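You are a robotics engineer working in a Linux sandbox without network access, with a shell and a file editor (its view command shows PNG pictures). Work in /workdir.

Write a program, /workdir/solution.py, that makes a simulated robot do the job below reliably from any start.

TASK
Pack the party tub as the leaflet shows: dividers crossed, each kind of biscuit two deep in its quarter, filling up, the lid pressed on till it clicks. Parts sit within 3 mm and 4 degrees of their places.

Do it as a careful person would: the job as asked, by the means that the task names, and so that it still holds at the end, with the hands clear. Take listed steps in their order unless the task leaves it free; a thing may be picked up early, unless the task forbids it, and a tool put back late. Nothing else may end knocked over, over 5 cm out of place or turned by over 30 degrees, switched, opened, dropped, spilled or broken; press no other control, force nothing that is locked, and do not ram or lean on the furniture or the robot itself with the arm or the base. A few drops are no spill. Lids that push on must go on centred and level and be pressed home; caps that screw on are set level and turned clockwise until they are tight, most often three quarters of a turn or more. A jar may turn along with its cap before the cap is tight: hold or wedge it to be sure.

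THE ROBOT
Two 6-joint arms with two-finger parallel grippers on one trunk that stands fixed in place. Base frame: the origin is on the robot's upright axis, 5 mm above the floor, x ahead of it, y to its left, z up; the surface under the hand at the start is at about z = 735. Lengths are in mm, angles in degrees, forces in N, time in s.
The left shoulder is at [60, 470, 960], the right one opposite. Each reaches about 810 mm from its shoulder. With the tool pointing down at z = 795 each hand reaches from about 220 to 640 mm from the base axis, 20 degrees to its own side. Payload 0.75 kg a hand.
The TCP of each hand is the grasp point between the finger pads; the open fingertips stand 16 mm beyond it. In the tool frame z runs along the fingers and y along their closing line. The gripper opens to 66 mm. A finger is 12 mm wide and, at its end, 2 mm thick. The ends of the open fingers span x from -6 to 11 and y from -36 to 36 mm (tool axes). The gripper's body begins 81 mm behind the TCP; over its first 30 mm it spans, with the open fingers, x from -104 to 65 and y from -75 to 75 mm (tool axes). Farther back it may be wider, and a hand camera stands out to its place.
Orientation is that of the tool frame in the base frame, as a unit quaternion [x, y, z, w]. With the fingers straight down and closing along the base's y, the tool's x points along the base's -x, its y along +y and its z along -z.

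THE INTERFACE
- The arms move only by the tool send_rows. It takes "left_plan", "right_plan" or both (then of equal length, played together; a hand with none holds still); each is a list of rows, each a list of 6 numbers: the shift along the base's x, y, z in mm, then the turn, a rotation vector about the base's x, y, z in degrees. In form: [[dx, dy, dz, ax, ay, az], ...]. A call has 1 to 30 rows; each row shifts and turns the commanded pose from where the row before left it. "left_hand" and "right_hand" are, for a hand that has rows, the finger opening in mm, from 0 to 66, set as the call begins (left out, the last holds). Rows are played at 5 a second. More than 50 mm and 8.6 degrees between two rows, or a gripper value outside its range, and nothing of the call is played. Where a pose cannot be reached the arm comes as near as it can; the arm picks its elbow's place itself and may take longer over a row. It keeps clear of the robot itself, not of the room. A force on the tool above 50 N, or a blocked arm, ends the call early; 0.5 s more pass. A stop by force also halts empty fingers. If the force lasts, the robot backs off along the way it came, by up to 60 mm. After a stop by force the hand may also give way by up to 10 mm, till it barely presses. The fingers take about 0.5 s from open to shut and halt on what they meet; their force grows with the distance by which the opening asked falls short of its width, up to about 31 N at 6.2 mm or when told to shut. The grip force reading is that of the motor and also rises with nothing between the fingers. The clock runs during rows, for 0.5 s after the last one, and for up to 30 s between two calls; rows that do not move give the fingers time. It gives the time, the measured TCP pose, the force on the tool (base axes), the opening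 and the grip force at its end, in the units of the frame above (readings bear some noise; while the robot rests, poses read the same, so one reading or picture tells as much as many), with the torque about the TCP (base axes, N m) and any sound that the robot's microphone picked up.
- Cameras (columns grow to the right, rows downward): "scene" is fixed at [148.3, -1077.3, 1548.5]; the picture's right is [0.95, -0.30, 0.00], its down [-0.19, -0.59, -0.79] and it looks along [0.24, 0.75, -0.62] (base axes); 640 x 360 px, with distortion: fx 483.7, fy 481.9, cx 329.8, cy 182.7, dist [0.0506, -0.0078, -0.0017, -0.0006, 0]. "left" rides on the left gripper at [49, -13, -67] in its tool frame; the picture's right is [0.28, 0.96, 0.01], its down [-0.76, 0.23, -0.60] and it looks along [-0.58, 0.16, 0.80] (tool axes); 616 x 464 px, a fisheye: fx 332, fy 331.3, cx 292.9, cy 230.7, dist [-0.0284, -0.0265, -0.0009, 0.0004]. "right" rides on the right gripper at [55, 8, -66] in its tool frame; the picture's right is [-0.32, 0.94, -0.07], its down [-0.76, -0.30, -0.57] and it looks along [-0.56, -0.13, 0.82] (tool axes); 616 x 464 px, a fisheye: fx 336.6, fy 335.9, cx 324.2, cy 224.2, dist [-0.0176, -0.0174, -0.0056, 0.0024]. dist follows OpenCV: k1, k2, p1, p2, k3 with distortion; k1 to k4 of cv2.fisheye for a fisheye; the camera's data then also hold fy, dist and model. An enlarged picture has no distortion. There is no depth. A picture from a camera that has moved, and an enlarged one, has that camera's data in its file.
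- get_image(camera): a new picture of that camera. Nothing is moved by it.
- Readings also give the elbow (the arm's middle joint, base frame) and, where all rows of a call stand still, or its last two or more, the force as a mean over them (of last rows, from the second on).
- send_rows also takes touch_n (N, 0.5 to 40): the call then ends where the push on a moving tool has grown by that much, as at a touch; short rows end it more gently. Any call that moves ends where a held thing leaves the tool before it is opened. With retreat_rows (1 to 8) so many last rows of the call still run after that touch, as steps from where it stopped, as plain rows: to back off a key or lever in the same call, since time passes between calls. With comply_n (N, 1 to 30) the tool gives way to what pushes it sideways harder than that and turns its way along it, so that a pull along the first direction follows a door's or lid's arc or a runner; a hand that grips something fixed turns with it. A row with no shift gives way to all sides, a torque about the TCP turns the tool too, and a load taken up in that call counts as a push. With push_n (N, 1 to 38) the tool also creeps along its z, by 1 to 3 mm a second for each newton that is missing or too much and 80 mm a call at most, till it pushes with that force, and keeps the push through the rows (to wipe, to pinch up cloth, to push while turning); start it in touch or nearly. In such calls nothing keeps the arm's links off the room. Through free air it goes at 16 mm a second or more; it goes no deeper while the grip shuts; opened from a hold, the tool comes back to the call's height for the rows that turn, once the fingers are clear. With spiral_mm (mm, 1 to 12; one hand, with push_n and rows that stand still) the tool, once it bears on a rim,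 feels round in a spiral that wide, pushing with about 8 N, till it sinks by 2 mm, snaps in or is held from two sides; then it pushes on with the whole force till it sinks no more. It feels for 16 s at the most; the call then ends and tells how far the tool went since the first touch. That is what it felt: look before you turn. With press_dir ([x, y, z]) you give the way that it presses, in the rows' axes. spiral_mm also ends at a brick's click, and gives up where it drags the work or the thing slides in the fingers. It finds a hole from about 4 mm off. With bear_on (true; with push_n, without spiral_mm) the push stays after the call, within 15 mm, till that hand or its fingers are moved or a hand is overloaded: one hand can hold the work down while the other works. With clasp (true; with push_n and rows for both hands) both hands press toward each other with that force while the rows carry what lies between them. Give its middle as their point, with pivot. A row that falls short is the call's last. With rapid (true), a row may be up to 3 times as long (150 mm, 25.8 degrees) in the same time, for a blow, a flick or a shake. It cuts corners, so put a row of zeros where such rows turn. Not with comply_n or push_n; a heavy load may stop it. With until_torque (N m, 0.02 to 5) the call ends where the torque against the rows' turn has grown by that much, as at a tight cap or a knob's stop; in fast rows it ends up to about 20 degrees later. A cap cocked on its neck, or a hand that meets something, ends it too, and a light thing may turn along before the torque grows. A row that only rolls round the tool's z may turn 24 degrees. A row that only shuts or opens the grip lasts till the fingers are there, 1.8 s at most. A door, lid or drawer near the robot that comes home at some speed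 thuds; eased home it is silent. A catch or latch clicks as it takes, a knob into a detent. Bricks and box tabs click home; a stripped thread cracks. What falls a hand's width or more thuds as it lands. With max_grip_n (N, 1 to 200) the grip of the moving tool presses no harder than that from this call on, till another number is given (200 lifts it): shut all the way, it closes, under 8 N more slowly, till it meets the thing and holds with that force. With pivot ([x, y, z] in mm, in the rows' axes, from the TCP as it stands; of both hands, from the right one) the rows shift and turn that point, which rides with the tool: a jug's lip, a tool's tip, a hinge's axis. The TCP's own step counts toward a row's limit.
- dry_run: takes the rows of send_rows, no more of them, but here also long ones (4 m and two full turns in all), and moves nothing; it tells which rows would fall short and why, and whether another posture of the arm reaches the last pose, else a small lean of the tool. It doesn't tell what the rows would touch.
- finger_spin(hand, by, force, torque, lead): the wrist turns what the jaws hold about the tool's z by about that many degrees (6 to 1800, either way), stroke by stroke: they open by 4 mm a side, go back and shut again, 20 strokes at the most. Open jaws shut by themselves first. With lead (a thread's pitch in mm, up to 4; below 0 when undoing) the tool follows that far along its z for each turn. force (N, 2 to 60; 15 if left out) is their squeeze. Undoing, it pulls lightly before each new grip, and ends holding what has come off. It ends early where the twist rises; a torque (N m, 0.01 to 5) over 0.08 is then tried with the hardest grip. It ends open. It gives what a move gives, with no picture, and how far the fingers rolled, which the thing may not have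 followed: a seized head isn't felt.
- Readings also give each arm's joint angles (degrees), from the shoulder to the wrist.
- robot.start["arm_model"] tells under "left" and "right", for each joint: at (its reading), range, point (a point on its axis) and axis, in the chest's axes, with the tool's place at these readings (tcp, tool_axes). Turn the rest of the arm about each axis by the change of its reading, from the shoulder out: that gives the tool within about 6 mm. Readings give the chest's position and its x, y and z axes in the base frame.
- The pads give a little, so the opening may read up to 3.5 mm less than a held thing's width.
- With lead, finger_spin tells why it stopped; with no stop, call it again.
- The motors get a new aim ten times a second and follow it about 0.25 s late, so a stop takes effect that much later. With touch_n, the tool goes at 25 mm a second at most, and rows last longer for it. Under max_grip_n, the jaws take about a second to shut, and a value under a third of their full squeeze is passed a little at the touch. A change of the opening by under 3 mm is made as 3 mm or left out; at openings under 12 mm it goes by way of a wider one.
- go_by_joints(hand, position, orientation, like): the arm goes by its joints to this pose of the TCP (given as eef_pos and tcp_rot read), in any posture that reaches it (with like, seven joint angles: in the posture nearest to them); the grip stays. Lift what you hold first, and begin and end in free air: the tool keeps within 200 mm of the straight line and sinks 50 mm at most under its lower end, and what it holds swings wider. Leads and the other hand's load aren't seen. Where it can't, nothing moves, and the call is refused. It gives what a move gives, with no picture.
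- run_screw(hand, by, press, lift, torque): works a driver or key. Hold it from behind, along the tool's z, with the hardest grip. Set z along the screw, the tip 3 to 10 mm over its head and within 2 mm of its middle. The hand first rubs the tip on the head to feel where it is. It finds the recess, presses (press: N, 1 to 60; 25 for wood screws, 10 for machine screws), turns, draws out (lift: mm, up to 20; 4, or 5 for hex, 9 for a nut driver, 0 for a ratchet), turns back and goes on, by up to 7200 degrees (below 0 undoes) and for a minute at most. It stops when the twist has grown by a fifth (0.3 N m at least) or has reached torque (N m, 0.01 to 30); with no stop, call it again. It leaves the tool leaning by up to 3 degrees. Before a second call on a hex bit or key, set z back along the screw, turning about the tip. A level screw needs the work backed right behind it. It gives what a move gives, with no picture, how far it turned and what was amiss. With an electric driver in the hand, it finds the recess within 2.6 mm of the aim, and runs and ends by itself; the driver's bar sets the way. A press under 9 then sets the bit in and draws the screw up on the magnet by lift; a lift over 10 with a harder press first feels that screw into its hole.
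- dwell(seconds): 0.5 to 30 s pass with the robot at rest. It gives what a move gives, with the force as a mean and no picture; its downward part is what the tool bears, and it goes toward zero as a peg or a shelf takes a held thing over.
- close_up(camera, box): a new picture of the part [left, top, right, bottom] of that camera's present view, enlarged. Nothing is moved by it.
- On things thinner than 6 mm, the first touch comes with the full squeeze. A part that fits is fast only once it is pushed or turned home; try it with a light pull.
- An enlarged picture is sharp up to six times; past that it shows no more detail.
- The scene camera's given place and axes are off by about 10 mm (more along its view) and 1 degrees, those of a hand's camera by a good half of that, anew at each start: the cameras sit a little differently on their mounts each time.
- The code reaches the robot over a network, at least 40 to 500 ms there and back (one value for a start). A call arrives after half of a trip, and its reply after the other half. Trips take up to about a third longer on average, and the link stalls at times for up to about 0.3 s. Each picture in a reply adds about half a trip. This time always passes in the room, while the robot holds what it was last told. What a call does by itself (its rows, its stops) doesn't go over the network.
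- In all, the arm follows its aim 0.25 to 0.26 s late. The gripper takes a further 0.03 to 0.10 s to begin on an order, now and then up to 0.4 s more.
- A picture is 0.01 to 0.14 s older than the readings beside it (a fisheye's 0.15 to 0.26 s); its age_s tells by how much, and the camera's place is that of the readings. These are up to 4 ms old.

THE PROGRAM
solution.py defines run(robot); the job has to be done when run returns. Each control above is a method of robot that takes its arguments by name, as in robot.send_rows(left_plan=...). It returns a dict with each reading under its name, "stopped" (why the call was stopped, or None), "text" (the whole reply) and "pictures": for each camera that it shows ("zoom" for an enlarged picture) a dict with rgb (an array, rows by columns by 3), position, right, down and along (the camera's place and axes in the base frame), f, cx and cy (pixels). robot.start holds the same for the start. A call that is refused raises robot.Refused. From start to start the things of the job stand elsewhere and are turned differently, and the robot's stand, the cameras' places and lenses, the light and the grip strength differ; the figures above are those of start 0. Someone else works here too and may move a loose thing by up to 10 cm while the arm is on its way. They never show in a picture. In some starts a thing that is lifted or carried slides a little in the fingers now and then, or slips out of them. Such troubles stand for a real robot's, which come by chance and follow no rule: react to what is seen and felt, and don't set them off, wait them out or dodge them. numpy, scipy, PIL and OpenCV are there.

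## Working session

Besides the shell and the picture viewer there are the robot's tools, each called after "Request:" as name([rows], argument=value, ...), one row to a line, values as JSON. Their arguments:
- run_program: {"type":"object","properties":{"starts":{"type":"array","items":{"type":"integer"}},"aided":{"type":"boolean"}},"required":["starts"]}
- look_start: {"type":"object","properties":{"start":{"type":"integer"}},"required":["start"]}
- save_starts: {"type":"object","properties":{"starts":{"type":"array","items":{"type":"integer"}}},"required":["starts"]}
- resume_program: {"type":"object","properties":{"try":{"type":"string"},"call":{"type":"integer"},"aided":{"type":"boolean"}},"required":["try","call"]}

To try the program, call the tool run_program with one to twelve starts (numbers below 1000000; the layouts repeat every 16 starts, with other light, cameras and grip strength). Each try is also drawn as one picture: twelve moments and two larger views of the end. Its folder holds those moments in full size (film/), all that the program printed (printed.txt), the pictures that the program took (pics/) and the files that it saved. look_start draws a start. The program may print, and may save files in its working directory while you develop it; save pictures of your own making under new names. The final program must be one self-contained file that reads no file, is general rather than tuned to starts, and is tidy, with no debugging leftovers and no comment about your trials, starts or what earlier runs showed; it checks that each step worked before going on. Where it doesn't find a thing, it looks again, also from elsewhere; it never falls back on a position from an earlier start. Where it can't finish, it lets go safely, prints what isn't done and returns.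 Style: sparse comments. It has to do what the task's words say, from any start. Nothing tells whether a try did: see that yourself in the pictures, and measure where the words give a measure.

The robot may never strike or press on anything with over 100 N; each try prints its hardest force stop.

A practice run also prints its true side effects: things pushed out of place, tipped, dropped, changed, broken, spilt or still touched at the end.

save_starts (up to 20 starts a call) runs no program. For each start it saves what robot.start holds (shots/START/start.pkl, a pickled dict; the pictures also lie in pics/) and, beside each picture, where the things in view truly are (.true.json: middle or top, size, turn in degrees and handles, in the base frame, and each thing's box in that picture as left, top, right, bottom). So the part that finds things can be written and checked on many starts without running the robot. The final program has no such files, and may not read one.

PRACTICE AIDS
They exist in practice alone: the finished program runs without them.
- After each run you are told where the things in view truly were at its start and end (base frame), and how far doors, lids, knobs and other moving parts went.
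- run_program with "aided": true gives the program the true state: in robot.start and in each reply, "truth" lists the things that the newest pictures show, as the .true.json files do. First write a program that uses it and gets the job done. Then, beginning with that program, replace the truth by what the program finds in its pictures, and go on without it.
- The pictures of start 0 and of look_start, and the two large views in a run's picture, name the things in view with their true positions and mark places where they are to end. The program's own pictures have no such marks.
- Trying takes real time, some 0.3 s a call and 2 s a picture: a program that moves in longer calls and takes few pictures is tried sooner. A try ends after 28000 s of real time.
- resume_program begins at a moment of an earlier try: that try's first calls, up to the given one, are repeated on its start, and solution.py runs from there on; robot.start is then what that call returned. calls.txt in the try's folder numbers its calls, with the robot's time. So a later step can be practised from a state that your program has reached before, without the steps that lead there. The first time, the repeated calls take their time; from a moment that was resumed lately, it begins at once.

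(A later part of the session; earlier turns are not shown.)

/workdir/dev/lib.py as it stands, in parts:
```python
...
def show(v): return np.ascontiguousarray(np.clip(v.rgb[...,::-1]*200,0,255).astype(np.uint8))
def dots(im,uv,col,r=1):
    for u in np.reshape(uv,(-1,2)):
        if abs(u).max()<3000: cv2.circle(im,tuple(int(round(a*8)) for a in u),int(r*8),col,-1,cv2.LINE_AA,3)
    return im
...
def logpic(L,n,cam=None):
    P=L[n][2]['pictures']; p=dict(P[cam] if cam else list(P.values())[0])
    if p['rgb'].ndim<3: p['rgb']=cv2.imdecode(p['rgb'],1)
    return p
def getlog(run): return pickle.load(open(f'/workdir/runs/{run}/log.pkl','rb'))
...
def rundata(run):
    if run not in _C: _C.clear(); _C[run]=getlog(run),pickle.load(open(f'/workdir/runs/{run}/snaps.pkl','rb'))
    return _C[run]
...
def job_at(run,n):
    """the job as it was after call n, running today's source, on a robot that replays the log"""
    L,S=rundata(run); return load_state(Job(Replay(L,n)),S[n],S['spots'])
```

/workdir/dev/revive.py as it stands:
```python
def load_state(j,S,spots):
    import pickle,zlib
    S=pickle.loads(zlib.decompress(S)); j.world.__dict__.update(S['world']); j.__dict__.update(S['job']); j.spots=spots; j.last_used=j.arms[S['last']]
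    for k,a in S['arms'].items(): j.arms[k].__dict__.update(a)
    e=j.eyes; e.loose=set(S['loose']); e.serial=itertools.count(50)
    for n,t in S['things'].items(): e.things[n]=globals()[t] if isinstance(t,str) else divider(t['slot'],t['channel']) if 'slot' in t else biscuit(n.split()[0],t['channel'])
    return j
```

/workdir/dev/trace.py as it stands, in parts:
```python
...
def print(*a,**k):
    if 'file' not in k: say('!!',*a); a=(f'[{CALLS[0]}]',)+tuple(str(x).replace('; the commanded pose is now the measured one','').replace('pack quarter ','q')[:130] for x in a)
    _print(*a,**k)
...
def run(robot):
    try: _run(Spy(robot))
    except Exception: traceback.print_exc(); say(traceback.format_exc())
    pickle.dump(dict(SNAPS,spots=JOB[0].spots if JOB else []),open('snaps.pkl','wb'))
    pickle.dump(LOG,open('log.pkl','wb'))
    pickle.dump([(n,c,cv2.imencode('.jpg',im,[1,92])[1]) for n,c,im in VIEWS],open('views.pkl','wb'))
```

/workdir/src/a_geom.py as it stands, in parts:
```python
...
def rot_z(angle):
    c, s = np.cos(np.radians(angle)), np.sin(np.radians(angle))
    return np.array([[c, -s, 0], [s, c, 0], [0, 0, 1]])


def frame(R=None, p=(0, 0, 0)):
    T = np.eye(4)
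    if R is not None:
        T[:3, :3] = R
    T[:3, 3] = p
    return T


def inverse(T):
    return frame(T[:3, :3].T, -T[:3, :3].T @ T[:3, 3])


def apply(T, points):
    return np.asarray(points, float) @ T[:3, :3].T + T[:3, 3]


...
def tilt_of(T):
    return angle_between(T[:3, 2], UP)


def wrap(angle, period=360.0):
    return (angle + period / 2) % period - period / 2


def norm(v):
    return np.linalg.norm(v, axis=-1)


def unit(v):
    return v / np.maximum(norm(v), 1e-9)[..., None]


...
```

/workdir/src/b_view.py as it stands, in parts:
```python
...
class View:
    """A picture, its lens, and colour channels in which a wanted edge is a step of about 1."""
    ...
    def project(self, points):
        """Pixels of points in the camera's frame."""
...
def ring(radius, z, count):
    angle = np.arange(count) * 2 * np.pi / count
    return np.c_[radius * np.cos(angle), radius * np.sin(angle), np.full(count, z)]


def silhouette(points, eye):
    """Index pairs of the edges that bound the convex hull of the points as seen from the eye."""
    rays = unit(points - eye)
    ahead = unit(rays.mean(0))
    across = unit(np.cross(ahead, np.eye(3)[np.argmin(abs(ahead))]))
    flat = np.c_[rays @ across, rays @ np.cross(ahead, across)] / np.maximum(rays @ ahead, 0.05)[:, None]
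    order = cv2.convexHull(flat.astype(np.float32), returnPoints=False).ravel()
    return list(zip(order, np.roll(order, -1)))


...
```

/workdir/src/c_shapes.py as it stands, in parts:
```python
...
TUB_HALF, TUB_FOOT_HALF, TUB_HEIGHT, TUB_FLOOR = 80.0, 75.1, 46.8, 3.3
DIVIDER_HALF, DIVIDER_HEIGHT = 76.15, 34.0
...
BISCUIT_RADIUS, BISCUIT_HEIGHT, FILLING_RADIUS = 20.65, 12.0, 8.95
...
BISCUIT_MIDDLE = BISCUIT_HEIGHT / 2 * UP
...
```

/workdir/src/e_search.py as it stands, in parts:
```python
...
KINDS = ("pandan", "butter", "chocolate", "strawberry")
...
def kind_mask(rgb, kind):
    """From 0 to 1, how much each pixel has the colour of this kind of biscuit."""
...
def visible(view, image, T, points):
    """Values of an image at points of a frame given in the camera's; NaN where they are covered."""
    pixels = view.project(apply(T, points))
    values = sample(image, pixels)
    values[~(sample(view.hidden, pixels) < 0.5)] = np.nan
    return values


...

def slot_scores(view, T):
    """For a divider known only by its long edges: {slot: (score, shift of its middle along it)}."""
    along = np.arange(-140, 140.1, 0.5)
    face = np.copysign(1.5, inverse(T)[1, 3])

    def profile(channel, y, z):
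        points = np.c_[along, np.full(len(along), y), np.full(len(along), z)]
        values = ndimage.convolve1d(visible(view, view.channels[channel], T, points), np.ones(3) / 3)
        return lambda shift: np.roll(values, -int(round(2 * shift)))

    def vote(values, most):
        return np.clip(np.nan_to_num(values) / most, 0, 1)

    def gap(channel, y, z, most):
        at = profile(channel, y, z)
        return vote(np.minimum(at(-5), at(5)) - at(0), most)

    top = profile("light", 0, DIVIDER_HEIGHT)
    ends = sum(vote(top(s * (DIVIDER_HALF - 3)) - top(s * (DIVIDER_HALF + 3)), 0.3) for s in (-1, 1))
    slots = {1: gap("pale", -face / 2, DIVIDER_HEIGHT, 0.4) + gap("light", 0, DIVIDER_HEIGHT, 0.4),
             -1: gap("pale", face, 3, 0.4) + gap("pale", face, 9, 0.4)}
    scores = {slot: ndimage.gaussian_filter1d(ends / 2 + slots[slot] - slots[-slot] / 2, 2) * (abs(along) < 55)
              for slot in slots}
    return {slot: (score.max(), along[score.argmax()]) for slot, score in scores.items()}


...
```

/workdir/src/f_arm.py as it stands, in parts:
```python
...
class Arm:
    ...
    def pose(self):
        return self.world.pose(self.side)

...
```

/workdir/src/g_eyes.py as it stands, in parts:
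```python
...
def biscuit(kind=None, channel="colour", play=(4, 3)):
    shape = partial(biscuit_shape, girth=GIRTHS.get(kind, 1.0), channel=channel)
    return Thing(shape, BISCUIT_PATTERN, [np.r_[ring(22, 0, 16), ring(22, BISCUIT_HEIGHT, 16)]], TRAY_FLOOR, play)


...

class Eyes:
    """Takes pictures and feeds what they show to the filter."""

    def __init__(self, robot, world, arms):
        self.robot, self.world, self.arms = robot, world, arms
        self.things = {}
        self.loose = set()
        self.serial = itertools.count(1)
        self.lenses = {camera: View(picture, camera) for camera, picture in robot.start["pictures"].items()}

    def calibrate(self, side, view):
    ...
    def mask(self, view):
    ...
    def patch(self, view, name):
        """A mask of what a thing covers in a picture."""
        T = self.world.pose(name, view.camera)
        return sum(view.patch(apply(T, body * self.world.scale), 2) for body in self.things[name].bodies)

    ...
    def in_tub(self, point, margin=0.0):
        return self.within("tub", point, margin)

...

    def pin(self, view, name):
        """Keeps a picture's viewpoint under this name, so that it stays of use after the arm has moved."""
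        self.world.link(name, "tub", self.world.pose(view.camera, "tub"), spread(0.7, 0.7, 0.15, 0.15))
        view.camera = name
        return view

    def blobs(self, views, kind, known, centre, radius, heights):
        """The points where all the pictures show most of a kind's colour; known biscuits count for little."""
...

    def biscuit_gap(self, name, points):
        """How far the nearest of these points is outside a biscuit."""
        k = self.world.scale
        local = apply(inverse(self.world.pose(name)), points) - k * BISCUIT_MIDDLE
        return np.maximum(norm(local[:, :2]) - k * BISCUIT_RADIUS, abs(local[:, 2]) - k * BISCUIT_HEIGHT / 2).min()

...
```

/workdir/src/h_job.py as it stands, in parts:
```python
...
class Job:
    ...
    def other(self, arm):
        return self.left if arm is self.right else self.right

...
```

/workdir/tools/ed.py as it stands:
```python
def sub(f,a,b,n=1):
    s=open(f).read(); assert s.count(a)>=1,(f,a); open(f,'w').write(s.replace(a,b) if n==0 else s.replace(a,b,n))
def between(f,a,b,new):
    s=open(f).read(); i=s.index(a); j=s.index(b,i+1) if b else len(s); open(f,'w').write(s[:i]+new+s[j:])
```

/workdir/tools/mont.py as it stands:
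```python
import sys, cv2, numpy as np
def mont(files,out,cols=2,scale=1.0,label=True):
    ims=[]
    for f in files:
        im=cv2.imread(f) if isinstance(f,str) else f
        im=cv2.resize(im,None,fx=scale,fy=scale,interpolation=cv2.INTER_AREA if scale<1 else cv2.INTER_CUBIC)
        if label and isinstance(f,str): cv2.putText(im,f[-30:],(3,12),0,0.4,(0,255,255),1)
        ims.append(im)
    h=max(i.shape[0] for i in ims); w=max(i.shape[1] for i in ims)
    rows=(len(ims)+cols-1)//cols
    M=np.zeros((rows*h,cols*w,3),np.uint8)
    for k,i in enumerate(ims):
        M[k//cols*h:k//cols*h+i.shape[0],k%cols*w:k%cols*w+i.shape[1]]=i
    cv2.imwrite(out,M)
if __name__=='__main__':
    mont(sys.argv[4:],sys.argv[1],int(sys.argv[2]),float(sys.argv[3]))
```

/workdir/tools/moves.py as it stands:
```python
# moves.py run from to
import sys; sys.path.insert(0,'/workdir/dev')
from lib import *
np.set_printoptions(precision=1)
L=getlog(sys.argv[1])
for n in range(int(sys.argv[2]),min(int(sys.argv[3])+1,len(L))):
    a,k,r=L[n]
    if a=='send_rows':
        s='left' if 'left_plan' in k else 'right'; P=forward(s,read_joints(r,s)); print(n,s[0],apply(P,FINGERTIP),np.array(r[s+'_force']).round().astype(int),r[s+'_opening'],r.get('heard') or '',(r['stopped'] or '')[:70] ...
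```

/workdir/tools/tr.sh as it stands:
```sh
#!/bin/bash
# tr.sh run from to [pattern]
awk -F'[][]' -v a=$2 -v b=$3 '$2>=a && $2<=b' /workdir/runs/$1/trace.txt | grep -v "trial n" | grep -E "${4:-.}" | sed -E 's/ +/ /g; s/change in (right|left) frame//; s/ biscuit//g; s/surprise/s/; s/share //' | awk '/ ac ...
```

View /workdir/view/a.png

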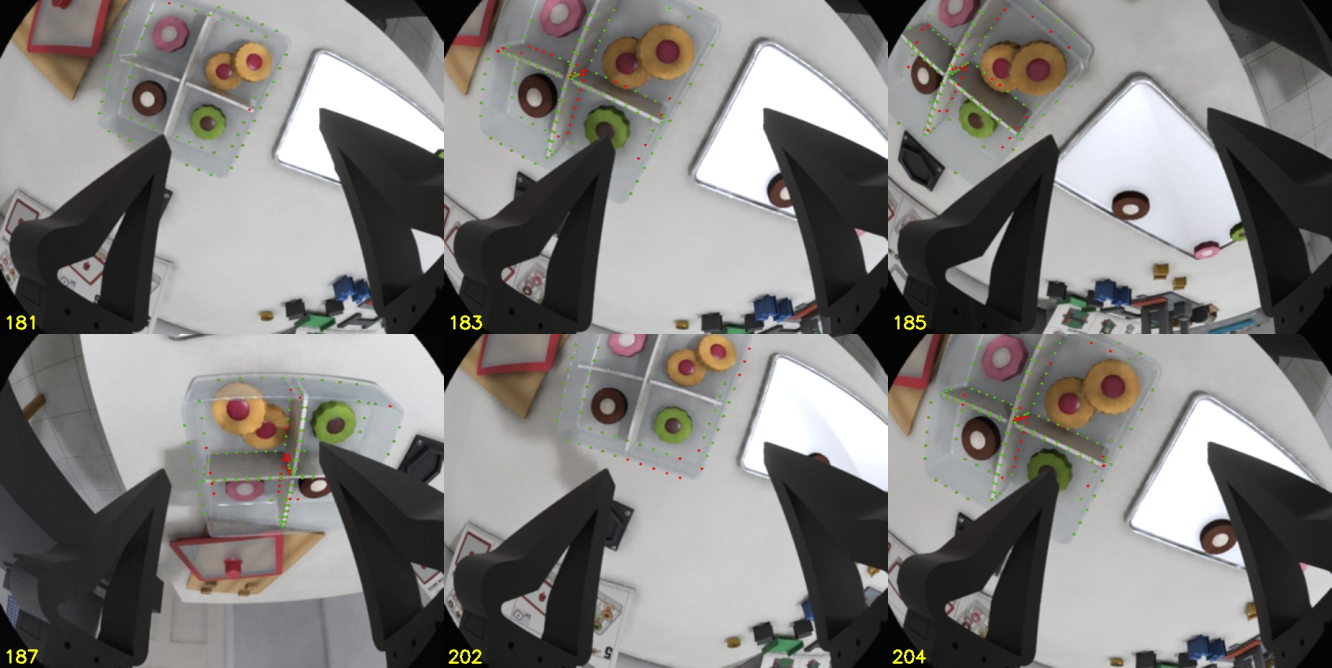

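```bash
cd /workdir && cat src/a_geom.py | sed -n 1,92p | grep -E "^(def|import|from|[A-Z])" ; python3 - <<'E'
import sys; sys.path.insert(0,'tools')
from ed import *
sub('src/e_search.py','''def slot_scores(view, T):''','''class Sightlines:
    """Rays from several pictures, and for each how much it speaks for a biscuit's dough (1) or against it (-1).
    A guess at a biscuit is its middle and the normal out of its filling."""

    def __init__(self, points, directions, votes, floor):
        self.points, self.directions, self.votes, self.floor = np.float32(points), np.float32(directions), votes, floor
        self.random = np.random.default_rng(0)

    def cast(self, guesses, every=1, swell=0.0):
        """For each guess and ray: how far along the ray the biscuit is met, and whether dough shows there."""
        points, directions = self.points[::every], self.directions[::every]
        middle, normal = np.split(np.float32(guesses), 2, 1)
        height = normal @ points.T - (normal * middle).sum(1, keepdims=True)
        climb = normal @ directions.T + 1e-6
        a = 1.0001 - climb ** 2
        b = (points * directions).sum(1) - middle @ directions.T - height * climb
        c = norm(points) ** 2 - 2 * middle @ points.T + norm(middle)[:, None] ** 2 - height ** 2
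        through, half = -height / climb, (5.3 + swell) / abs(climb)
        depth, top = np.clip(-b / a, through - half, through + half), through + 4.5 / climb
        hit = c + depth * (2 * b + a * depth) < (BISCUIT_RADIUS + swell) ** 2
        filling = (climb < 0) & (c + top * (2 * b + a * top) < FILLING_RADIUS ** 2)
        return np.where(hit, depth, np.inf), hit & ~filling

    def gain(self, guesses, scene, every=1, swell=0.0):
        """How many more votes are explained when a biscuit is added to a scene of (depths, dough)."""
        depth, dough = self.cast(guesses, every, swell)
        change = (depth < scene[0][::every]) * (dough - np.float32(scene[1][::every]))
        return change @ self.votes[::every] * every

    def added(self, guess, scene):
        (depth,), (dough,) = self.cast([guess])
        return np.minimum(depth, scene[0]), np.where(depth < scene[0], dough, scene[1])

    def search(self, guesses, scene, other=None, steps=(6, 5, 4, 3, 2.2, 1.5, 1, 0.6, 0.4)):
        """Breeds the best guess from these, beside another biscuit."""
        scene = scene if other is None else self.added(other, scene)
        for step in steps:
            lowest = guesses[:, 2] - BISCUIT_RADIUS * norm(guesses[:, 3:5]) - BISCUIT_HEIGHT / 2 * abs(guesses[:, 5])
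            score = self.gain(guesses, scene, 7 if step > 2 else 1) - 15 * np.maximum(self.floor - 1.5 - lowest, 0)
            if other is not None:
                apart = guesses[:, :3] - other[:3]
                axial = np.maximum(abs(apart @ other[3:]), abs((apart * guesses[:, 3:]).sum(1)))
                score -= 15 * np.maximum(np.minimum(BISCUIT_HEIGHT - 1 - axial, 38 - norm(apart)), 0)
            best = guesses[np.argsort(-score)[:int(8 * step) + 3]]
            children = np.repeat(best, 14, 0)
            children += self.random.normal(0, step, children.shape) * np.repeat([0.6, 0.05], 3)
            guesses = np.r_[best, np.c_[children[:, :3], unit(children[:, 3:])]]
        return best[0]

    def explain(self, places, scene):
        """The one or two biscuits with their middles near these places that the votes call for, if any."""
        def fresh(*kept):
            normals = unit(self.random.normal(size=(1200, 3)) * [1, 1, 2.5])
            return np.vstack([*kept, np.c_[self.random.choice(places, 1200), normals]])

        def worth(guess, other, swell=0.0):
            return self.gain([guess], scene if other is None else self.added(other, scene), 1, swell)[0] / 800

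        single = first = self.search(fresh(), scene)
        second = self.search(fresh(), scene, first)
        for _ in range(2):
            first = self.search(fresh(first), scene, second)
            second = self.search(fresh(second), scene, first)
        pairs = [(first, second), (second, first)]
        if worth(first, None) + worth(second, first) < worth(single, None) + 0.1:
            pairs = [(single, None)]
        self.report = [(worth(guess, None), worth(guess, other), worth(guess, other, 5)) for guess, other in pairs]
        # a large patch of the same colour would gain by swelling
        return [guess for guess, other in pairs if worth(guess, None) > 0.3 and worth(guess, other, 5) < worth(guess, other) - 0.1]


def slot_scores(view, T):''')
f='src/g_eyes.py'
between(f,'    def pin(self','    def biscuit_gap','''    def blobs(self, view, kind, known, centre, radius):
        """The likeliest places for a biscuit of this kind other than the known ones."""
        steps = np.arange(-radius, radius, 3.0)
        grid = np.dstack(np.meshgrid(centre[0] + steps, centre[1] + steps, self.world.pose("table")[2, 3] + 15))
        image = kind_mask(view.rgb, kind)
        for name in known:
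            image = np.minimum(image, 1 - self.patch(view, name))
        solid = np.nan_to_num(visible(view, image, inverse(self.world.pose(view.camera)), grid))
        score = ndimage.gaussian_filter(solid, 4) - 1.5 * ndimage.gaussian_filter(solid, 12)
        peaks = (score == ndimage.maximum_filter(score, 15)) & (score > 0.1)
        return grid[peaks][np.argsort(-score[peaks])][:2]

    def fit_strays(self, shots, kind, centre):
        """The poses in the tub's frame of the biscuits of a kind that lie anyhow near a point.
        Each shot is a picture and the tub's pose as seen from its camera."""
        k = self.world.scale
        inside, centre = self.in_tub(centre), apply(inverse(self.world.pose("tub")), centre) / k
        disc = np.mgrid[-70:70:2.0, -70:70:2.0].reshape(2, -1).T
        places = np.mgrid[-51:52:3, -51:52:3, 6:55:3].reshape(3, -1).T + centre * [1, 1, 0]
        rays, backing = [], 0
        for view, T in shots:
            eye, dough = inverse(T)[:3, 3] / k, kind_mask(view.rgb, kind)
            # another kind may cover this one
            votes = dough - (1 - dough) * (1 - 0.7 * np.max([kind_mask(view.rgb, other) for other in KINDS], 0))
            points = centre + disc[norm(disc) < 70] @ upright_on(unit(centre - eye))[:, :2].T
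            rays.append(np.c_[points, unit(points - eye), np.nan_to_num(visible(view, votes, T, points * k))])
            backing += np.nan_to_num(visible(view, ndimage.grey_closing(dough, 41), T, places * k), nan=0.5)
        points, directions, votes = np.split(np.concatenate(rays), (3, 6), 1)
        depths = -points[:, :2] / directions[:, :2]
        met = points[:, None] + depths[..., None] * directions[:, None]
        depths[(abs(met[..., :2]).max(2) > DIVIDER_HALF) | (met[..., 2] > TUB_FLOOR + DIVIDER_HEIGHT)] = np.inf
        lines = Sightlines(points, directions, votes[:, 0], TUB_FLOOR if inside else -2)
        guesses = lines.explain(places[backing > backing.max() - 1.2], (depths.min(1), np.zeros(len(points), bool)))
        self.report = lines.report
        return [frame(upright_on(guess[3:]), k * (guess[:3] - BISCUIT_HEIGHT / 2 * guess[3:])) for guess in guesses]

''')
between(f,'LEANS = ','\n\nclass Eyes','')
sub('src/a_geom.py','def frame(','''def upright_on(normal):
    """A turn whose z is this normal."""
    across = unit(np.cross(np.eye(3)[np.argmin(abs(normal))], normal))
    return np.c_[across, np.cross(normal, across), normal]


def frame(''')
sub('src/b_view.py','''    ahead = unit(rays.mean(0))
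    across = unit(np.cross(ahead, np.eye(3)[np.argmin(abs(ahead))]))
    flat = np.c_[rays @ across, rays @ np.cross(ahead, across)] / np.maximum(rays @ ahead, 0.05)[:, None]
''','''    rays = rays @ upright_on(unit(rays.mean(0)))
    flat = rays[:, :2] / np.maximum(rays[:, 2:], 0.05)
''')
E
cat > dev/s3.py <<'E'
# s3.py RUN kind n1 n2 n3 [...]: stray fit on logged pictures
import sys,time; sys.path.insert(0,'/workdir/dev')
from lib import *
np.set_printoptions(precision=1)
def case(run,kind,ns,pt,ims):
    shots=[]
    for n in ns:
        j=job_at(run,n); L,_=rundata(run); cam=L[n][1]['camera']; v=j.eyes.mask(View(logpic(L,n),cam)); shots.append((v,j.world.pose('tub',v.camera)))
    T={}
    for n in ns: T.update({(t['name'],tuple(t['centre'])):t for t in L[n][2]['truth']})
    T=list(T.values()); tub=[t for e in L[:n+1] for t in e[2].get('truth') or [] if t['name']=='party tub'][-1]
    tr=lambda c:(np.array(c)-[*tub['centre'][:2],tub['foot_top_z'][0]])@rot_z(wrap(tub['yaw'],90))
    t0=time.time(); P=j.eyes.fit_strays(shots,kind,apply(j.world.pose('tub'),np.array(pt,float))); k=j.world.scale
    print(run[9:],ns[0],kind[:2],f'{time.time()-t0:.1f}s',' '.join(f'{apply(p,BISCUIT_MIDDLE*k)} t{tilt_of(p):.0f}' for p in P),'| true',' '.join(f"{tr(t['centre'])} t{t['tilt']}" for t in T if t['name'].startswith(kind) and norm(tr(t['centre'])-pt)<75),np.round(100*np.array(j.eyes.report)).astype(int).tolist())
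    for v,C in shots:
        im=show(v)
        for p in P:
            for Q,c in((ring(20.65,0,24),(255,0,0)),(np.r_[ring(20.65,10,24),ring(9,10.5,10)],(255,255,0))): dots(im,v.project(apply(C@p,Q*k)),c)
        u=np.clip(v.project(apply(C,np.array(pt,float))),110,v.size-110).astype(int); ims.append(im[u[1]-110:u[1]+110,u[0]-110:u[0]+110])
if __name__=='__main__':
    ims=[]
    case('023_start51','butter',(123,125,128),(-125,125,15),ims)
    for ns,pt in(((183,185,187),(-45,65,15)),((204,206,208),(-51,65,15)),((230,232,234),(-14,27,15)),((243,245,247),(-76,-122,15)),((249,251,253),(41,-172,15)),((267,269,271),(132,504,15))): case('023_start49','butter',ns,pt,ims)
    mont(ims,'view/a.png',6,1)
E
python3 tools/views.py 023_start49 | tr ' ' '\n' | tail -22 | tr '\n' ' '; python3 dev/s3.py
```

```text
import itertools
from functools import partial
import cv2
import numpy as np
from scipy import ndimage
from scipy.spatial.transform import Rotation
UP = np.array([0.0, 0.0, 1.0])
def rot(vec):
def rotvec(R):
def rot_y(angle):
def rot_z(angle):
def frame(R=None, p=(0, 0, 0)):
def inverse(T):
def apply(T, points):
def shifted(T, shift):
def nudged(T, step):
def difference(A, B):
def yaw_of(T):
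def tilt_of(T):
def wrap(angle, period=360.0):
def norm(v):
def unit(v):
def angle_between(a, b):
def ramp(values, zero, one):
228r 230r 232r 234r 236r 238r 240r 242r 244r 247r 249r 251r 253r 255r 257r 259r 261r 263l 265l 267l 269l 271l 51 123 bu 2.2s [-130.1  134.8    9.5] t6 | true [-128.8  133.2   10.0] t0 [[92, 92, 20]]
49 183 bu 1.7s [-44.6  58.2  16.6] t23 [-23.1  35.0   9.8] t2 | true [-44.3  58.4  18.0] t23 [-23.1  35.1  11.0] t0 [[85, 60, -5], [69, 44, 1]]
49 204 bu 1.9s [-52.0  58.2  17.1] t24 [-25.6  33.6   9.5] t3 | true [-52.1  58.4  17.0] t20 [-25.8  33.7  11.0] t0 [[86, 68, 0], [66, 48, 0]]
49 230 bu 1.7s [-52.3  58.6  16.5] t21 [-25.7  33.7   9.9] t0 | true [-52.1  58.4  17.0] t20 [-25.8  33.7  11.0] t0 [[96, 85, 41], [93, 82, 22]]Traceback (most recent call last):
  File "/workdir/dev/s3.py", line 23, in <module>
    for ns,pt in(((183,185,187),(-45,65,15)),((204,206,208),(-51,65,15)),((230,232,234),(-14,27,15)),((243,245,247),(-76,-122,15)),((249,251,253),(41,-172,15)),((267,269,271),(132,504,15))): case('023_start49','butter',ns,pt,ims)
                                                                                                                                                                                               ~~~~^^^^^^^^^^^^^^^^^^^^^^^^^^^^^^^^^^
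  File "/workdir/dev/s3.py", line 8, in case
    j=job_at(run,n); L,_=rundata(run); cam=L[n][1]['camera']; v=j.eyes.mask(View(logpic(L,n),cam)); shots.append((v,j.world.pose('tub',v.camera)))
                                           ~~~~~~~^^^^^^^^^^
KeyError: 'camera'
```

```bash
cd /workdir && sed -i 's/(243,245,247)/(242,244,247)/' dev/s3.py && python3 dev/s3.py | tail -3
```

```text
49 242 bu 1.3s [ -71.7 -126.4   18.4] t116 | true  [[49, 49, 13]]
49 249 bu 1.4s  | true  [[120, 97, 107], [113, 90, 103]]
49 267 bu 1.4s [ 135.1  503.1   18.4] t116 | true  [[43, 43, -15]]
```

View /workdir/view/a.png

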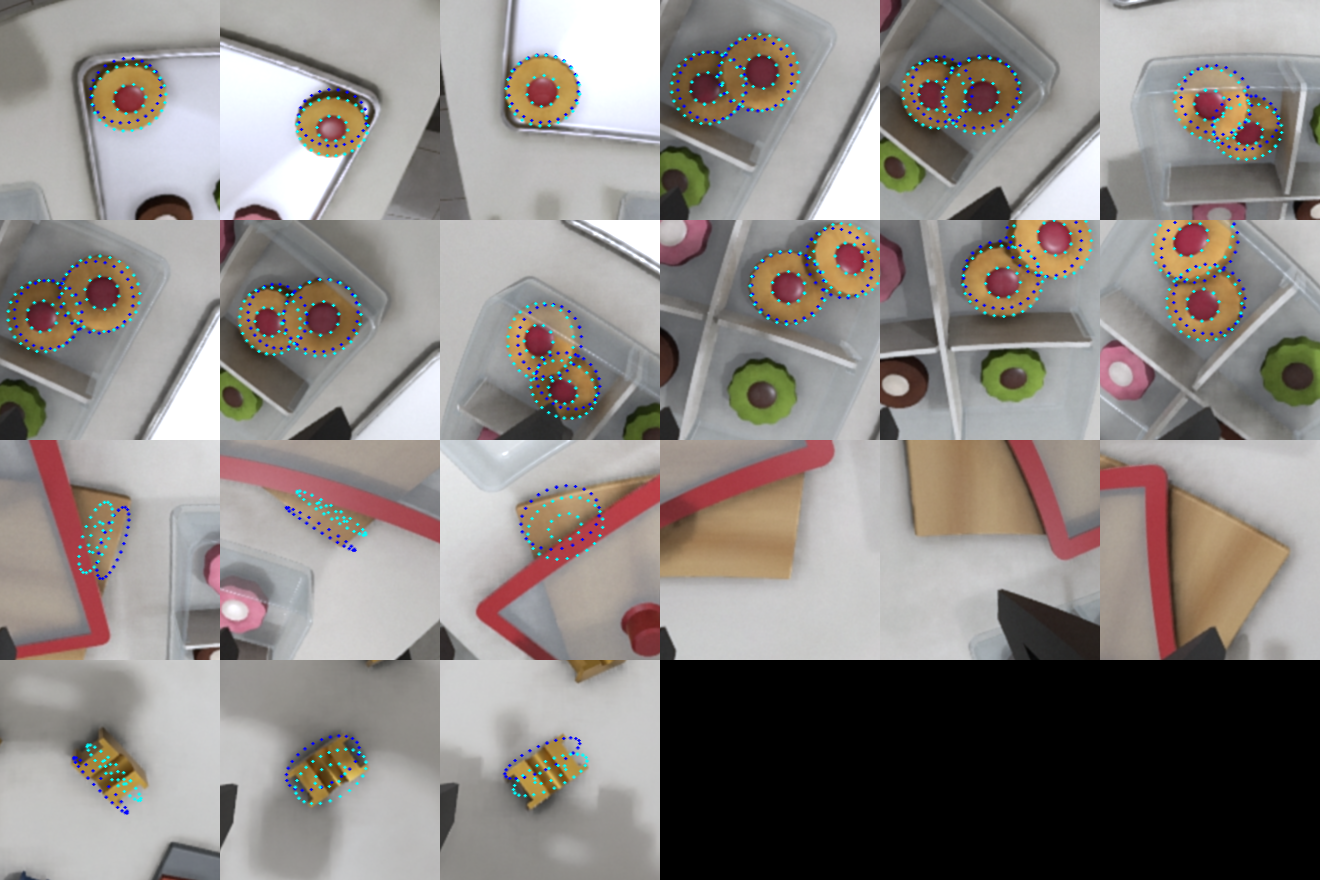

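```bash
cd /workdir && cat runs/023_start{48,52,53,54,56}/trace.txt runs/021_start{37,38,39,42,44,45}/trace.txt | grep " go " | sed -E 's/.*calls ([0-9]+).*, ([-0-9.]+)\]$/\1 \2/' | python3 -c "
import sys,numpy as np
a=np.loadtxt(sys.stdin); print(len(a),np.percentile(a[:,1],[0,1,50,90,99,99.8,100]),np.bincount(a[:,0].astype(int)))"
for r in 48 52 53 54 56; do grep -E "grip \(0, 5\)|close_on.*tips|k [01]\.[0-9]+$" runs/023_start$r/trace.txt | awk '/ k /{k=$NF} /close_on/{n=substr($3,1,2)} /grip/{printf "%s %.1f ", n, $(NF-1)-41.3*k} END{print ""}'; done
for r in 48 52 53 54 56; do grep -E "PLACE|TUB est" runs/023_start$r/trace.txt | python3 -c "
import sys,re
n=None
for l in sys.stdin:
    if 'PLACE' in l: n=l.split()[2]; p=re.sub(r' +',' ',l.strip()).replace('PLACE ','')
    elif n: t=[x for x in l.split('| true')[1].split(';') if x.strip().startswith(n)]; e=[x for x in l.split('| true')[0].split('est')[1].split(';') if x.strip().startswith(n)]; print(p,'=>',e[0].strip()[3:],max(t,key=lambda x:int(re.search(r'z(-?\d+)',x)[1])).strip()[3:] if t else ''); n=None
"; done
```

```text
1098 [-9.97    -7.5521   4.345    5.23     6.3027   7.17448  7.4    ] [  0 778 224  66  21   5   4]
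bu -0.7 st -1.7 st -1.6 st -1.8 ch -1.0 ch -0.9 pa -1.0 pa -1.0 bu -1.0 st -1.9 st -2.0 ch -1.2 ch -1.0 pa -0.8 pa -1.0 
bu -0.9 st -1.8 st -1.8 pa -0.6 pa -0.9 ch -0.4 bu -0.4 st -1.5 st -1.3 pa -0.4 pa -0.8 ch -1.0 ch -0.8 
bu -0.9 st -1.6 st -1.6 ch -1.3 ch -0.9 pa -1.3 bu -0.9 st -1.6 st -1.6 ch -0.9 ch -0.9 pa -0.5 
bu -0.9 st -2.4 pa -1.1 ch -1.6 bu -0.8 bu -1.6 st -2.3 st -2.9 pa -1.1 ch -1.0 ch -1.3 
bu -1.6 st -3.7 ch -1.6 ch -1.5 pa -1.5 bu -0.7 bu -0.7 st -3.6 st -3.6 ch -0.9 ch -0.9 pa -1.2 pa -0.9 
[139] bu l L 0 [ 0.1 -0.3 4.4] tilt 2 pitch 2 room 0.5 toolx [-0.0 1.0] => [-0.8  3.0] z4 [-0.3  2.4] t0
[209] st r L 0 [0.5 0.5 3.4] tilt 7 pitch 3 room 1.1 toolx [-0.0 -1.0] => [0.3 2.0] z4 [0.3 2.1] t0
[250] ch r L 0 [0.1 0.3 6.1] tilt 6 pitch 4 room 0.6 toolx [ 0.0 -1.0] => [0.7 1.3] z4 [-0.9  0.9] t0
[289] pa r L 0 [-0.1 -0.8 5.1] tilt 6 pitch 2 room 0.3 toolx [-0.0 -1.0] => [-1.0 -1.0] z4 [-1.8 -2.0] t0
[311] bu l L 1 [ 0.1 -0.4 1.8] tilt 1 pitch 0 room 3.1 toolx [ 1.0 -0.0] => [-0.4 -0.4] z15 [-0.2 -0.0] t0
[348] st r L 1 [0.8 0.7 2.2] tilt 6 pitch 0 room 4.3 toolx [-0.0 -1.0] => [1.4 0.9] z15 [0.9 0.9] t0
[387] ch r L 1 [-0.4 -0.3 3.4] tilt 6 pitch 0 room 3.7 toolx [-0.0 -1.0] => [-0.3  1.2] z15 [-0.9  0.9] t0
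[425] pa r L 1 [-0.2 0.0 3.1] tilt 6 pitch 0 room 2.9 toolx [ 0.0 -1.0] => [-0.1 -0.1] z15 [-0.9 -0.9] t0
[114] bu l L 0 [-0.6 0.9 6.3] tilt 1 pitch 1 room -0.2 toolx [-0.0 1.0] => [-0.7  0.4] z4 [-0.3  0.3] t0
[154] st r L 0 [0.2 0.8 1.5] tilt 3 pitch 2 room 0.2 toolx [ 0.0 -1.0] => [0.8 2.4] z4 [0.2 2.8] t0
[219] pa r L 0 [-0.1 0.2 3.0] tilt 3 pitch 2 room 0.6 toolx [-0.0 -1.0] => [-0.3  1.4] z4 [-0.2  1.2] t0
[238] ch r L 0 [-0.9 0.0 5.9] tilt 6 pitch 15 room -0.0 toolx [ 0.0 -1.0] => [-0.8  3.1] z4 [-1.7  2.8] t0
[286] bu l L 1 [ 0.5 -0.5 3.0] tilt 0 pitch 0 room 3.0 toolx [0.0 1.0] => [ 1.1 -0.9] z16 [ 1.3 -2.0] t0
[322] st r L 1 [-0.1 0.8 2.4] tilt 1 pitch 0 room 3.3 toolx [ 0.0 -1.0] => [0.1 1.3] z16 [1.0 1.2] t0
[366] pa r L 1 [0.3 0.3 2.4] tilt 1 pitch 0 room 3.2 toolx [ 0.0 -1.0] => [0.4 0.6] z16 [0.8 1.4] t0
[402] ch r L 1 [-0.5 0.7 2.3] tilt 0 pitch 12 room 2.8 toolx [ 0.0 -1.0] => [-0.5  1.4] z16 [-0.6  2.0] t0
[125] bu l L 0 [-0.1 0.7 3.7] tilt 3 pitch 4 room 0.2 toolx [0.0 1.0] => [0.5 0.4] z4 [1.0 1.1] t0
[159] st r L 0 [ 0.5 -0.1 3.5] tilt 2 pitch 2 room 0.8 toolx [-1.0 -0.0] => [0.1 0.8] z4 [0.2 1.5] t0
[195] ch r L 0 [0.4 0.1 3.8] tilt 3 pitch 4 room -0.0 toolx [-1.0 -0.0] => [ 0.6 -0.0] z4 [0.7 0.3] t0
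[217] pa l L 0 [ 0.0 -0.5 3.9] tilt 3 pitch 9 room 0.1 toolx [-0.0 1.0] => [ 0.5 -1.4] z4 [ 1.1 -1.0] t0
[236] bu l L 1 [-0.4 0.1 1.8] tilt 3 pitch 6 room 1.7 toolx [-0.0 1.0] => [0.1 0.7] z15 [1.0 1.1] t0
[270] st r L 1 [-0.6 -0.4 1.7] tilt 0 pitch 0 room 2.3 toolx [-1.0 0.0] => [-0.6 -0.7] z15 [-0.6 -0.4] t0
[320] ch r L 1 [ 0.3 -0.0 2.2] tilt 1 pitch 3 room 2.9 toolx [-1.0 -0.0] => [ 0.3 -0.3] z15 [-0.2  0.7] t0
[344] pa l L 1 [-0.3 -0.9 3.2] tilt 1 pitch 9 room 2.8 toolx [-0.0 1.0] => [-0.0 -1.7] z15 [-1.1 -1.1] t0
[103] bu r L 0 [ 0.1 -0.3 3.8] tilt 2 pitch 3 room 0.6 toolx [ 0.0 -1.0] => [1.4 0.1] z4 [ 1.5 -0.1] t0
[121] st r L 0 [0.6 0.2 2.5] tilt 4 pitch 3 room 0.0 toolx [ 0.0 -1.0] => [-0.1 -0.1] z4 [-0.6  0.3] t0
[140] pa r L 0 [-0.3 0.3 4.1] tilt 4 pitch 3 room 0.1 toolx [-1.0 -0.0] => [ 0.2 -0.4] z4 [-0.5  0.4] t0
[158] ch r L 0 [-0.3 0.1 4.6] tilt 2 pitch 2 room 0.8 toolx [ 0.0 -1.0] => [-0.7  0.2] z4 [-1.6  0.2] t0
[193] bu r L 1 [-0.1 0.2 1.5] tilt 0 pitch 0 room 2.7 toolx [ 0.0 -1.0] => [0.2 0.5] z16 [0.3 0.6] t0
[230] st r L 1 [-0.3 -0.3 1.9] tilt 1 pitch 0 room 3.1 toolx [-0.0 -1.0] => [-0.1 -0.5] z16 [-0.6  0.3] t0
[248] pa r L 1 [0.1 0.3 2.2] tilt 6 pitch 0 room 3.5 toolx [-1.0 -0.0] => [ 0.5 -0.2] z16 [-0.5  0.4] t0
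[282] ch r L 1 [0.1 0.3 2.1] tilt 0 pitch 0 room 3.4 toolx [ 0.0 -1.0] => [0.1 0.6] z16 [-0.6  0.5] t0
[108] bu r L 0 [-0.1 0.1 4.6] tilt 3 pitch 3 room 1.1 toolx [-1.0 -0.0] => [ 0.9 -0.8] z4 [ 1.5 -0.2] t0
[129] st r L 0 [ 0.0 -0.2 2.9] tilt 2 pitch 2 room 1.6 toolx [-1.0 0.0] => [-1.1  0.3] z4 [-1.7  2.1] t0
[163] ch r L 0 [0.5 0.1 4.6] tilt 3 pitch 3 room 0.4 toolx [-1.0 0.0] => [-0.0 -0.4] z4 [-0.5 -0.1] t0
[181] pa r L 0 [ 0.6 -0.2 3.4] tilt 3 pitch 3 room 0.5 toolx [-1.0 -0.0] => [ 0.1 -1.2] z4 [-0.2 -1.5] t0
[224] bu r L 1 [ 0.1 -0.8 2.5] tilt 0 pitch 0 room 3.6 toolx [-1.0 0.0] => [-0.2 -0.2] z17 [0.5 0.1] t0
[258] st r L 1 [-0.5 0.0 1.6] tilt 2 pitch 0 room 3.4 toolx [-1.0 -0.0] => [-0.9  0.3] z17 [-0.8  1.8] t0
[293] ch r L 1 [ 0.1 -0.2 2.1] tilt 1 pitch 0 room 2.4 toolx [-1.0 0.0] => [-0.6 -0.0] z17 [-1.5  0.2] t0
[328] pa r L 1 [0.0 0.8 1.7] tilt 1 pitch 0 room 1.3 toolx [-1.0 -0.0] => [0.4 0.6] z17 [0.4 0.4] t0
```

```bash
cd /workdir && for r in 48 52; do grep -A40 "== drag" runs/023_start$r/trace.txt | grep -E "== drag|TUB est" | sed -E 's/ +/ /g' | cut -c1-230; done; python3 tools/score.py 023_start48 023_start52 023_start53 023_start54 023_start56; tools/tr.sh 023_start52 150 172 | cut -c1-150; python3 tools/moves.py 023_start52 153 167
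```

```text
[143] == drag butter biscuit 4
[151] TUB est bu [ 1.2 -1.0] | true bu z4 [ 2.3 -1.3] t0
[158] == drag strawberry biscuit 3
[166] TUB est bu [-0.3 0.4]; st [1.6 3.5] | true st z4 [1.1 3.9] t0; bu z4 [0.7 0.4] t0
[166] == drag strawberry biscuit 3
[174] TUB est bu [-0.2 0.3]; st [1.1 2.5] | true st z4 [1.2 3.0] t0; bu z4 [0.7 0.4] t0
[174] == drag strawberry biscuit 3
[184] TUB est bu [-0.2 0.3]; st [0.7 2.0] | true st z4 [0.2 2.8] t0; bu z4 [0.7 0.4] t0
[242] == drag chocolate biscuit 4
[251] TUB est bu [-0.2 0.2]; st [0.2 2.1]; pa [-0.4 1.3]; ch [0.6 3.5] | true ch z4 [0.2 3.1] t0; pa z4 [-0.3 2.2] t0; st z4 [0.9 2.1] t0; bu z4 [-0.0 -0.2] t0
[251] == drag chocolate biscuit 4
[259] TUB est bu [-0.2 0.2]; st [0.2 2.1]; pa [-0.5 1.3]; ch [1.6 4.6] | true ch z4 [1.1 4.3] t0; pa z4 [-0.3 2.2] t0; st z4 [0.9 2.1] t0; bu z4 [-0.0 -0.2] t0
[259] == drag chocolate biscuit 4
[268] TUB est bu [-0.2 0.2]; st [0.2 2.1]; pa [-0.5 1.3]; ch [0.9 1.6] | true ch z4 [0.4 2.1] t0; pa z4 [-0.3 2.2] t0; st z4 [0.9 2.1] t0; bu z4 [-0.0 -0.2] t0
023_start48 div z4 (0.0,0.0) y0 t0; div z4 (0.0,0.0) y0 t180; paBL z4 (-1.5,-0.3); paBL z15 (-0.7,0.8); chBR z4 (-0.4,2.5); chBR z15 (-0.4,2.5); stFR z4 (1.0,4.2)!; stFR z15 (1.4,1.3); buFL z15 (-0.8,-0.7); buFL z4 (1.3,-1.4); lid z39 (-0.1,1.0) y0 t0
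023_start52 div z4 (0.0,0.0) y0 t0; div z4 (0.0,0.0) y0 t180; chBL z16 (-1.6,1.8); chBL z4 (0.6,1.2); paBR z16 (-0.2,1.2); paBR z4 (-1.3,2.0); stFR z4 (1.3,5.3)!; stFR z16 (-0.1,2.0); buFL z4 (-0.0,-0.2); buFL z16 (1.2,-1.0); lid z41 (0.0,0.0) y0 t0
023_start53 div z4 (0.0,0.0) y0 t0; div z4 (0.0,0.0) y0 t180; paBL z15 (-1.1,-1.1); paBL z4 (-0.2,-1.5); chBR z15 (-0.6,-0.2); chBR z4 (0.7,0.3); stFR z15 (-0.6,-0.4); stFR z4 (0.2,1.5); buFL z4 (0.0,1.5); buFL z15 (0.0,1.5); lid z39 (0.0,0.0) y0 t0
023_start54 div z4 (-0.2,1.0) y0 t0; div z4 (0.0,0.0) y0 t179; chBL z4 (-0.8,1.4); chBL z16 (-0.6,0.5); paBR z16 (-0.5,0.4); paBR z4 (-2.5,-0.1); stFR z16 (-0.6,0.3); stFR z4 (-0.6,0.3); buFL z4 (1.5,-0.1); buFL z16 (0.3,0.6); lid z40 (0.0,0.0) y0 t0
023_start56 div z4 (0.3,1.0) y-1 t0; div z4 (1.0,-0.3) y-1 t180; paBL z4 (0.1,-0.5); paBL z17 (0.4,0.4); chBR z4 (-0.5,-0.1); chBR z17 (-1.5,0.2); stFR z17 (-0.8,1.8); stFR z4 (-1.7,2.1); buFL z17 (0.5,0.1); buFL z4 (1.5,-0.2); lid z43 (0.3,1.0) y-1 t0

[150] go right calls 1 err [ 0.7 -0.3 1.4 0.1 -0.2 -0.2] F [2.36, 2.96, 4.92]
[151] fit right strawberry 3 n28/34 0.82 s 0.3 =>  [-0.2 -0.0 0.2 -0.3 -0.3 0.0] k 0.968
[151] held strawberry 3 True slide [-0.0 -0.0 0.0 -0.0 -0.0 0.0]
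[151] fit right tub n77/83 0.93 s 1.1 =>  [-1.3 0.1 0.4 0.0 0.2 0.1] k 0.968
[152] go right calls 1 err [-0.7 -0.9 -1.1 -0.1 0.0 0.1] F [-11.73, -13.61, 3.53]
[153] fit right strawberry 3 n32/34 0.94 s 0.2 =>  [ 0.0 -0.0 0.0 0.2 0.1 0.0] k 0.968
[153] held strawberry 3 True slide [ 0.0 -0.0 0.0 0.0 0.0 -0.0]
[153] fit right tub n108/134 0.81 s 1.6 =>  [ 0.4 0.6 -0.1 -0.0 -0.4 -0.0] k 0.968
[154] go right calls 1 err [ 0.3 0.8 -0.5 -0.1 -0.1 0.0] F [2.16, 3.59, 6.16]
[154] PLACE st r L 0 [0.2 0.8 1.5] tilt 3 pitch 2 room 0.2 toolx [ 0.0 -1.0]
[155] grip (42.7,) {} -> 43.3 0.0
[156] == check_quarter 1
[156] == look_into_tub right
[158] fit right tub n42/44 0.95 s 1.1 =>  [ 1.6 -1.4 0.5 0.1 0.1 0.2] k 0.968
[158] fit right lower divider n55/60 0.92 s 1.3 =>  [-0.4 0.0 0.1 -0.0 0.1 0.0] k 0.968
[158] fit right upper divider n20/35 0.57 s 2.1
[158] fit right butter 1 n42/42 1.00 s 1.7 =>  [-0.4 0.1 -0.5 0.1 0.1 0.1] k 0.968
[158] fit right strawberry 3 n42/42 1.00 s 0.8 =>  [-0.8 2.4 -0.2 0.2 0.0 0.0] k 0.968
[158] TUB est bu [-0.4 0.4]; st [0.8 2.4] | true st z4 [0.2 2.8] t0; bu z4 [0.7 0.4] t0
[158] == sort_out strawberry 3
[158] == drag strawberry 3
[160] fit right tub n118/137 0.86 s 1.2 =>  [ 0.7 0.6 -0.5 -0.2 0.1 0.1] k 0.968
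[161] go right calls 1 err [-0.2 0.2 -0.5 0.1 -0.0 -0.0] F [3.47, 3.75, 4.26]
[164] == check_quarter 1
[164] == look_into_tub right
[166] fit right tub n46/46 1.00 s 0.5 =>  [ 0.3 -0.1 0.4 0.1 0.0 -0.1] k 0.968
[166] fit right lower divider n54/60 0.90 s 1.0 =>  [-0.3 0.1 0.1 -0.0 0.0 0.0] k 0.968
[166] fit right upper divider n23/35 0.66 s 2.3 =>  [ 0.1 0.1 0.1 0.2 -0.0 -0.2] k 0.968
[166] fit right butter 1 n42/42 1.00 s 1.0 =>  [-0.2 -0.0 -0.1 0.2 0.0 0.1] k 0.968
[166] fit right strawberry 3 n42/42 1.00 s 1.1 =>  [-1.7 3.4 -0.3 0.2 0.0 0.1] k 0.968
[166] TUB est bu [-0.3 0.4]; st [1.6 3.5] | true st z4 [1.1 3.9] t0; bu z4 [0.7 0.4] t0
[166] == sort_out strawberry 3
[166] == drag strawberry 3
[168] fit right tub n121/147 0.82 s 1.3 =>  [ 0.5 0.4 -0.8 -0.2 0.0 0.1] k 0.968
[169] go right calls 1 err [-0.8 -0.4 -0.3 0.1 -0.0 -0.2] F [2.89, 4.64, 4.02]
[172] == check_quarter 1
[172] == look_into_tub right
154 r [378.2 -65.2 750.6] [ 5  7  6] 38.2  
155 r [378.1 -65.3 750.6] [ 4  5  5] 43.3  
156 r [378.5 -66.1 833.1] [ 0 -3 -8] 43.3  
157 r [410.0 -59.9 859.3] [-19 -19  -1] 65.9  
159 r [378.3 -65.7 799.5] [ 2  4  4] 21.0  
161 r [377.4 -64.6 761.4] [ 4  5  5] 0.0  
162 r [377.6 -64.4 755.5] [-6 -7  8] 0.0  
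163 r [377.6 -65.3 755.9] [12 17 -4] 0.0  
164 r [378.0 -65.4 834.1] [ 1  2 -9] 0.0  
165 r [407.8 -60.2 860.1] [-19 -19  -3] 65.9  
167 r [379.1 -64.2 797.1] [ 1 -1  3] 21.0  
```

```bash
cd /workdir && cat > dev/s4.py <<'E'
# s4.py RUN kind from to : true place of the tub and of a kind's biscuits at each picture
import sys; sys.path.insert(0,'/workdir/dev')
from lib import *
L=getlog(sys.argv[1]); last=None
for n in range(int(sys.argv[3]),min(len(L),int(sys.argv[4]))):
    T=L[n][2].get('truth') if L[n][2].get('pictures') else None
    tub=[t for t in T or [] if t['name']=='party tub']
    if tub:
        s=' '.join(f"{[int(c) for c in t['centre']]}y{t['yaw']:.0f}t{t['tilt']}".replace(' ','') for t in tub+sorted([t for t in T if t['name'].startswith(sys.argv[2]) and norm(np.subtract(t['centre'],tub[0]['centre']))<90 and t['centre'][2]<tub[0]['centre'][2]+15],key=lambda t:t['centre'][2]))
        if s!=last: print(n,s)
        last=s
E
python3 dev/s4.py 023_start52 straw 184 450;  python3 tools/moves.py 023_start52 317 324; python3 dev/s4.py 023_start48 straw 205 470; python3 tools/moves.py 023_start48 343 350
```

```text
184 [422,-41,761]y-99t0 [379,-70,748]y-44t0
223 [422,-41,761]y-100t0 [379,-70,748]y-44t0
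320 [422,-41,761]y-100t0 [379,-70,748]y-44t0 [378,-73,767]y122t1
326 [422,-41,761]y-100t0 [381,-68,748]y-44t0 [379,-71,760]y122t0
429 [423,-41,761]y-100t0 [381,-67,748]y-44t0 [379,-70,760]y122t0
317 r [375.7 -66.0 807.8] [  8  10   1] 38.6  
319 r [375.5 -67.9 770.0] [ 1  3  3] 38.6  
321 r [374.4 -69.5 762.2] [ -8 -11   4] 38.6  
322 r [376.5 -66.1 763.5] [-8 -8 -2] 38.6  
323 r [376.7 -65.8 764.0] [-8 -9 -2] 45.6  
324 r [376.6 -67.2 833.1] [-1 -2 -8] 45.6  
206 [385,-61,757]y-98t0
208 [385,-61,757]y-98t0 [343,-93,753]y-81t6
213 [385,-61,757]y-98t0 [343,-91,744]y-81t0
254 [386,-61,757]y-97t0 [344,-92,744]y-81t0
315 [386,-62,757]y-97t0 [344,-92,744]y-81t0
345 [386,-62,757]y-97t0 [344,-92,744]y-81t0 [343,-93,765]y-175t7
352 [386,-61,757]y-97t0 [345,-90,744]y-81t0 [345,-93,756]y-175t0
452 [386,-62,757]y-98t0 [345,-90,744]y-81t0 [345,-93,756]y-176t0
344 r [339.6 -89.7 766.4] [ 1  3  5] 37.4  
346 r [339.9 -91.2 758.6] [-5 -5  5] 37.4  
347 r [339.9 -91.1 758.3] [-5 -7  6] 37.4  
348 r [342.0 -89.4 758.1] [-3 -6  4] 37.4  
349 r [341.6 -89.2 758.1] [ 0 -1  4] 44.4  
350 r [339.1 -89.5 827.7] [ 0 -1 -8] 44.4  
```

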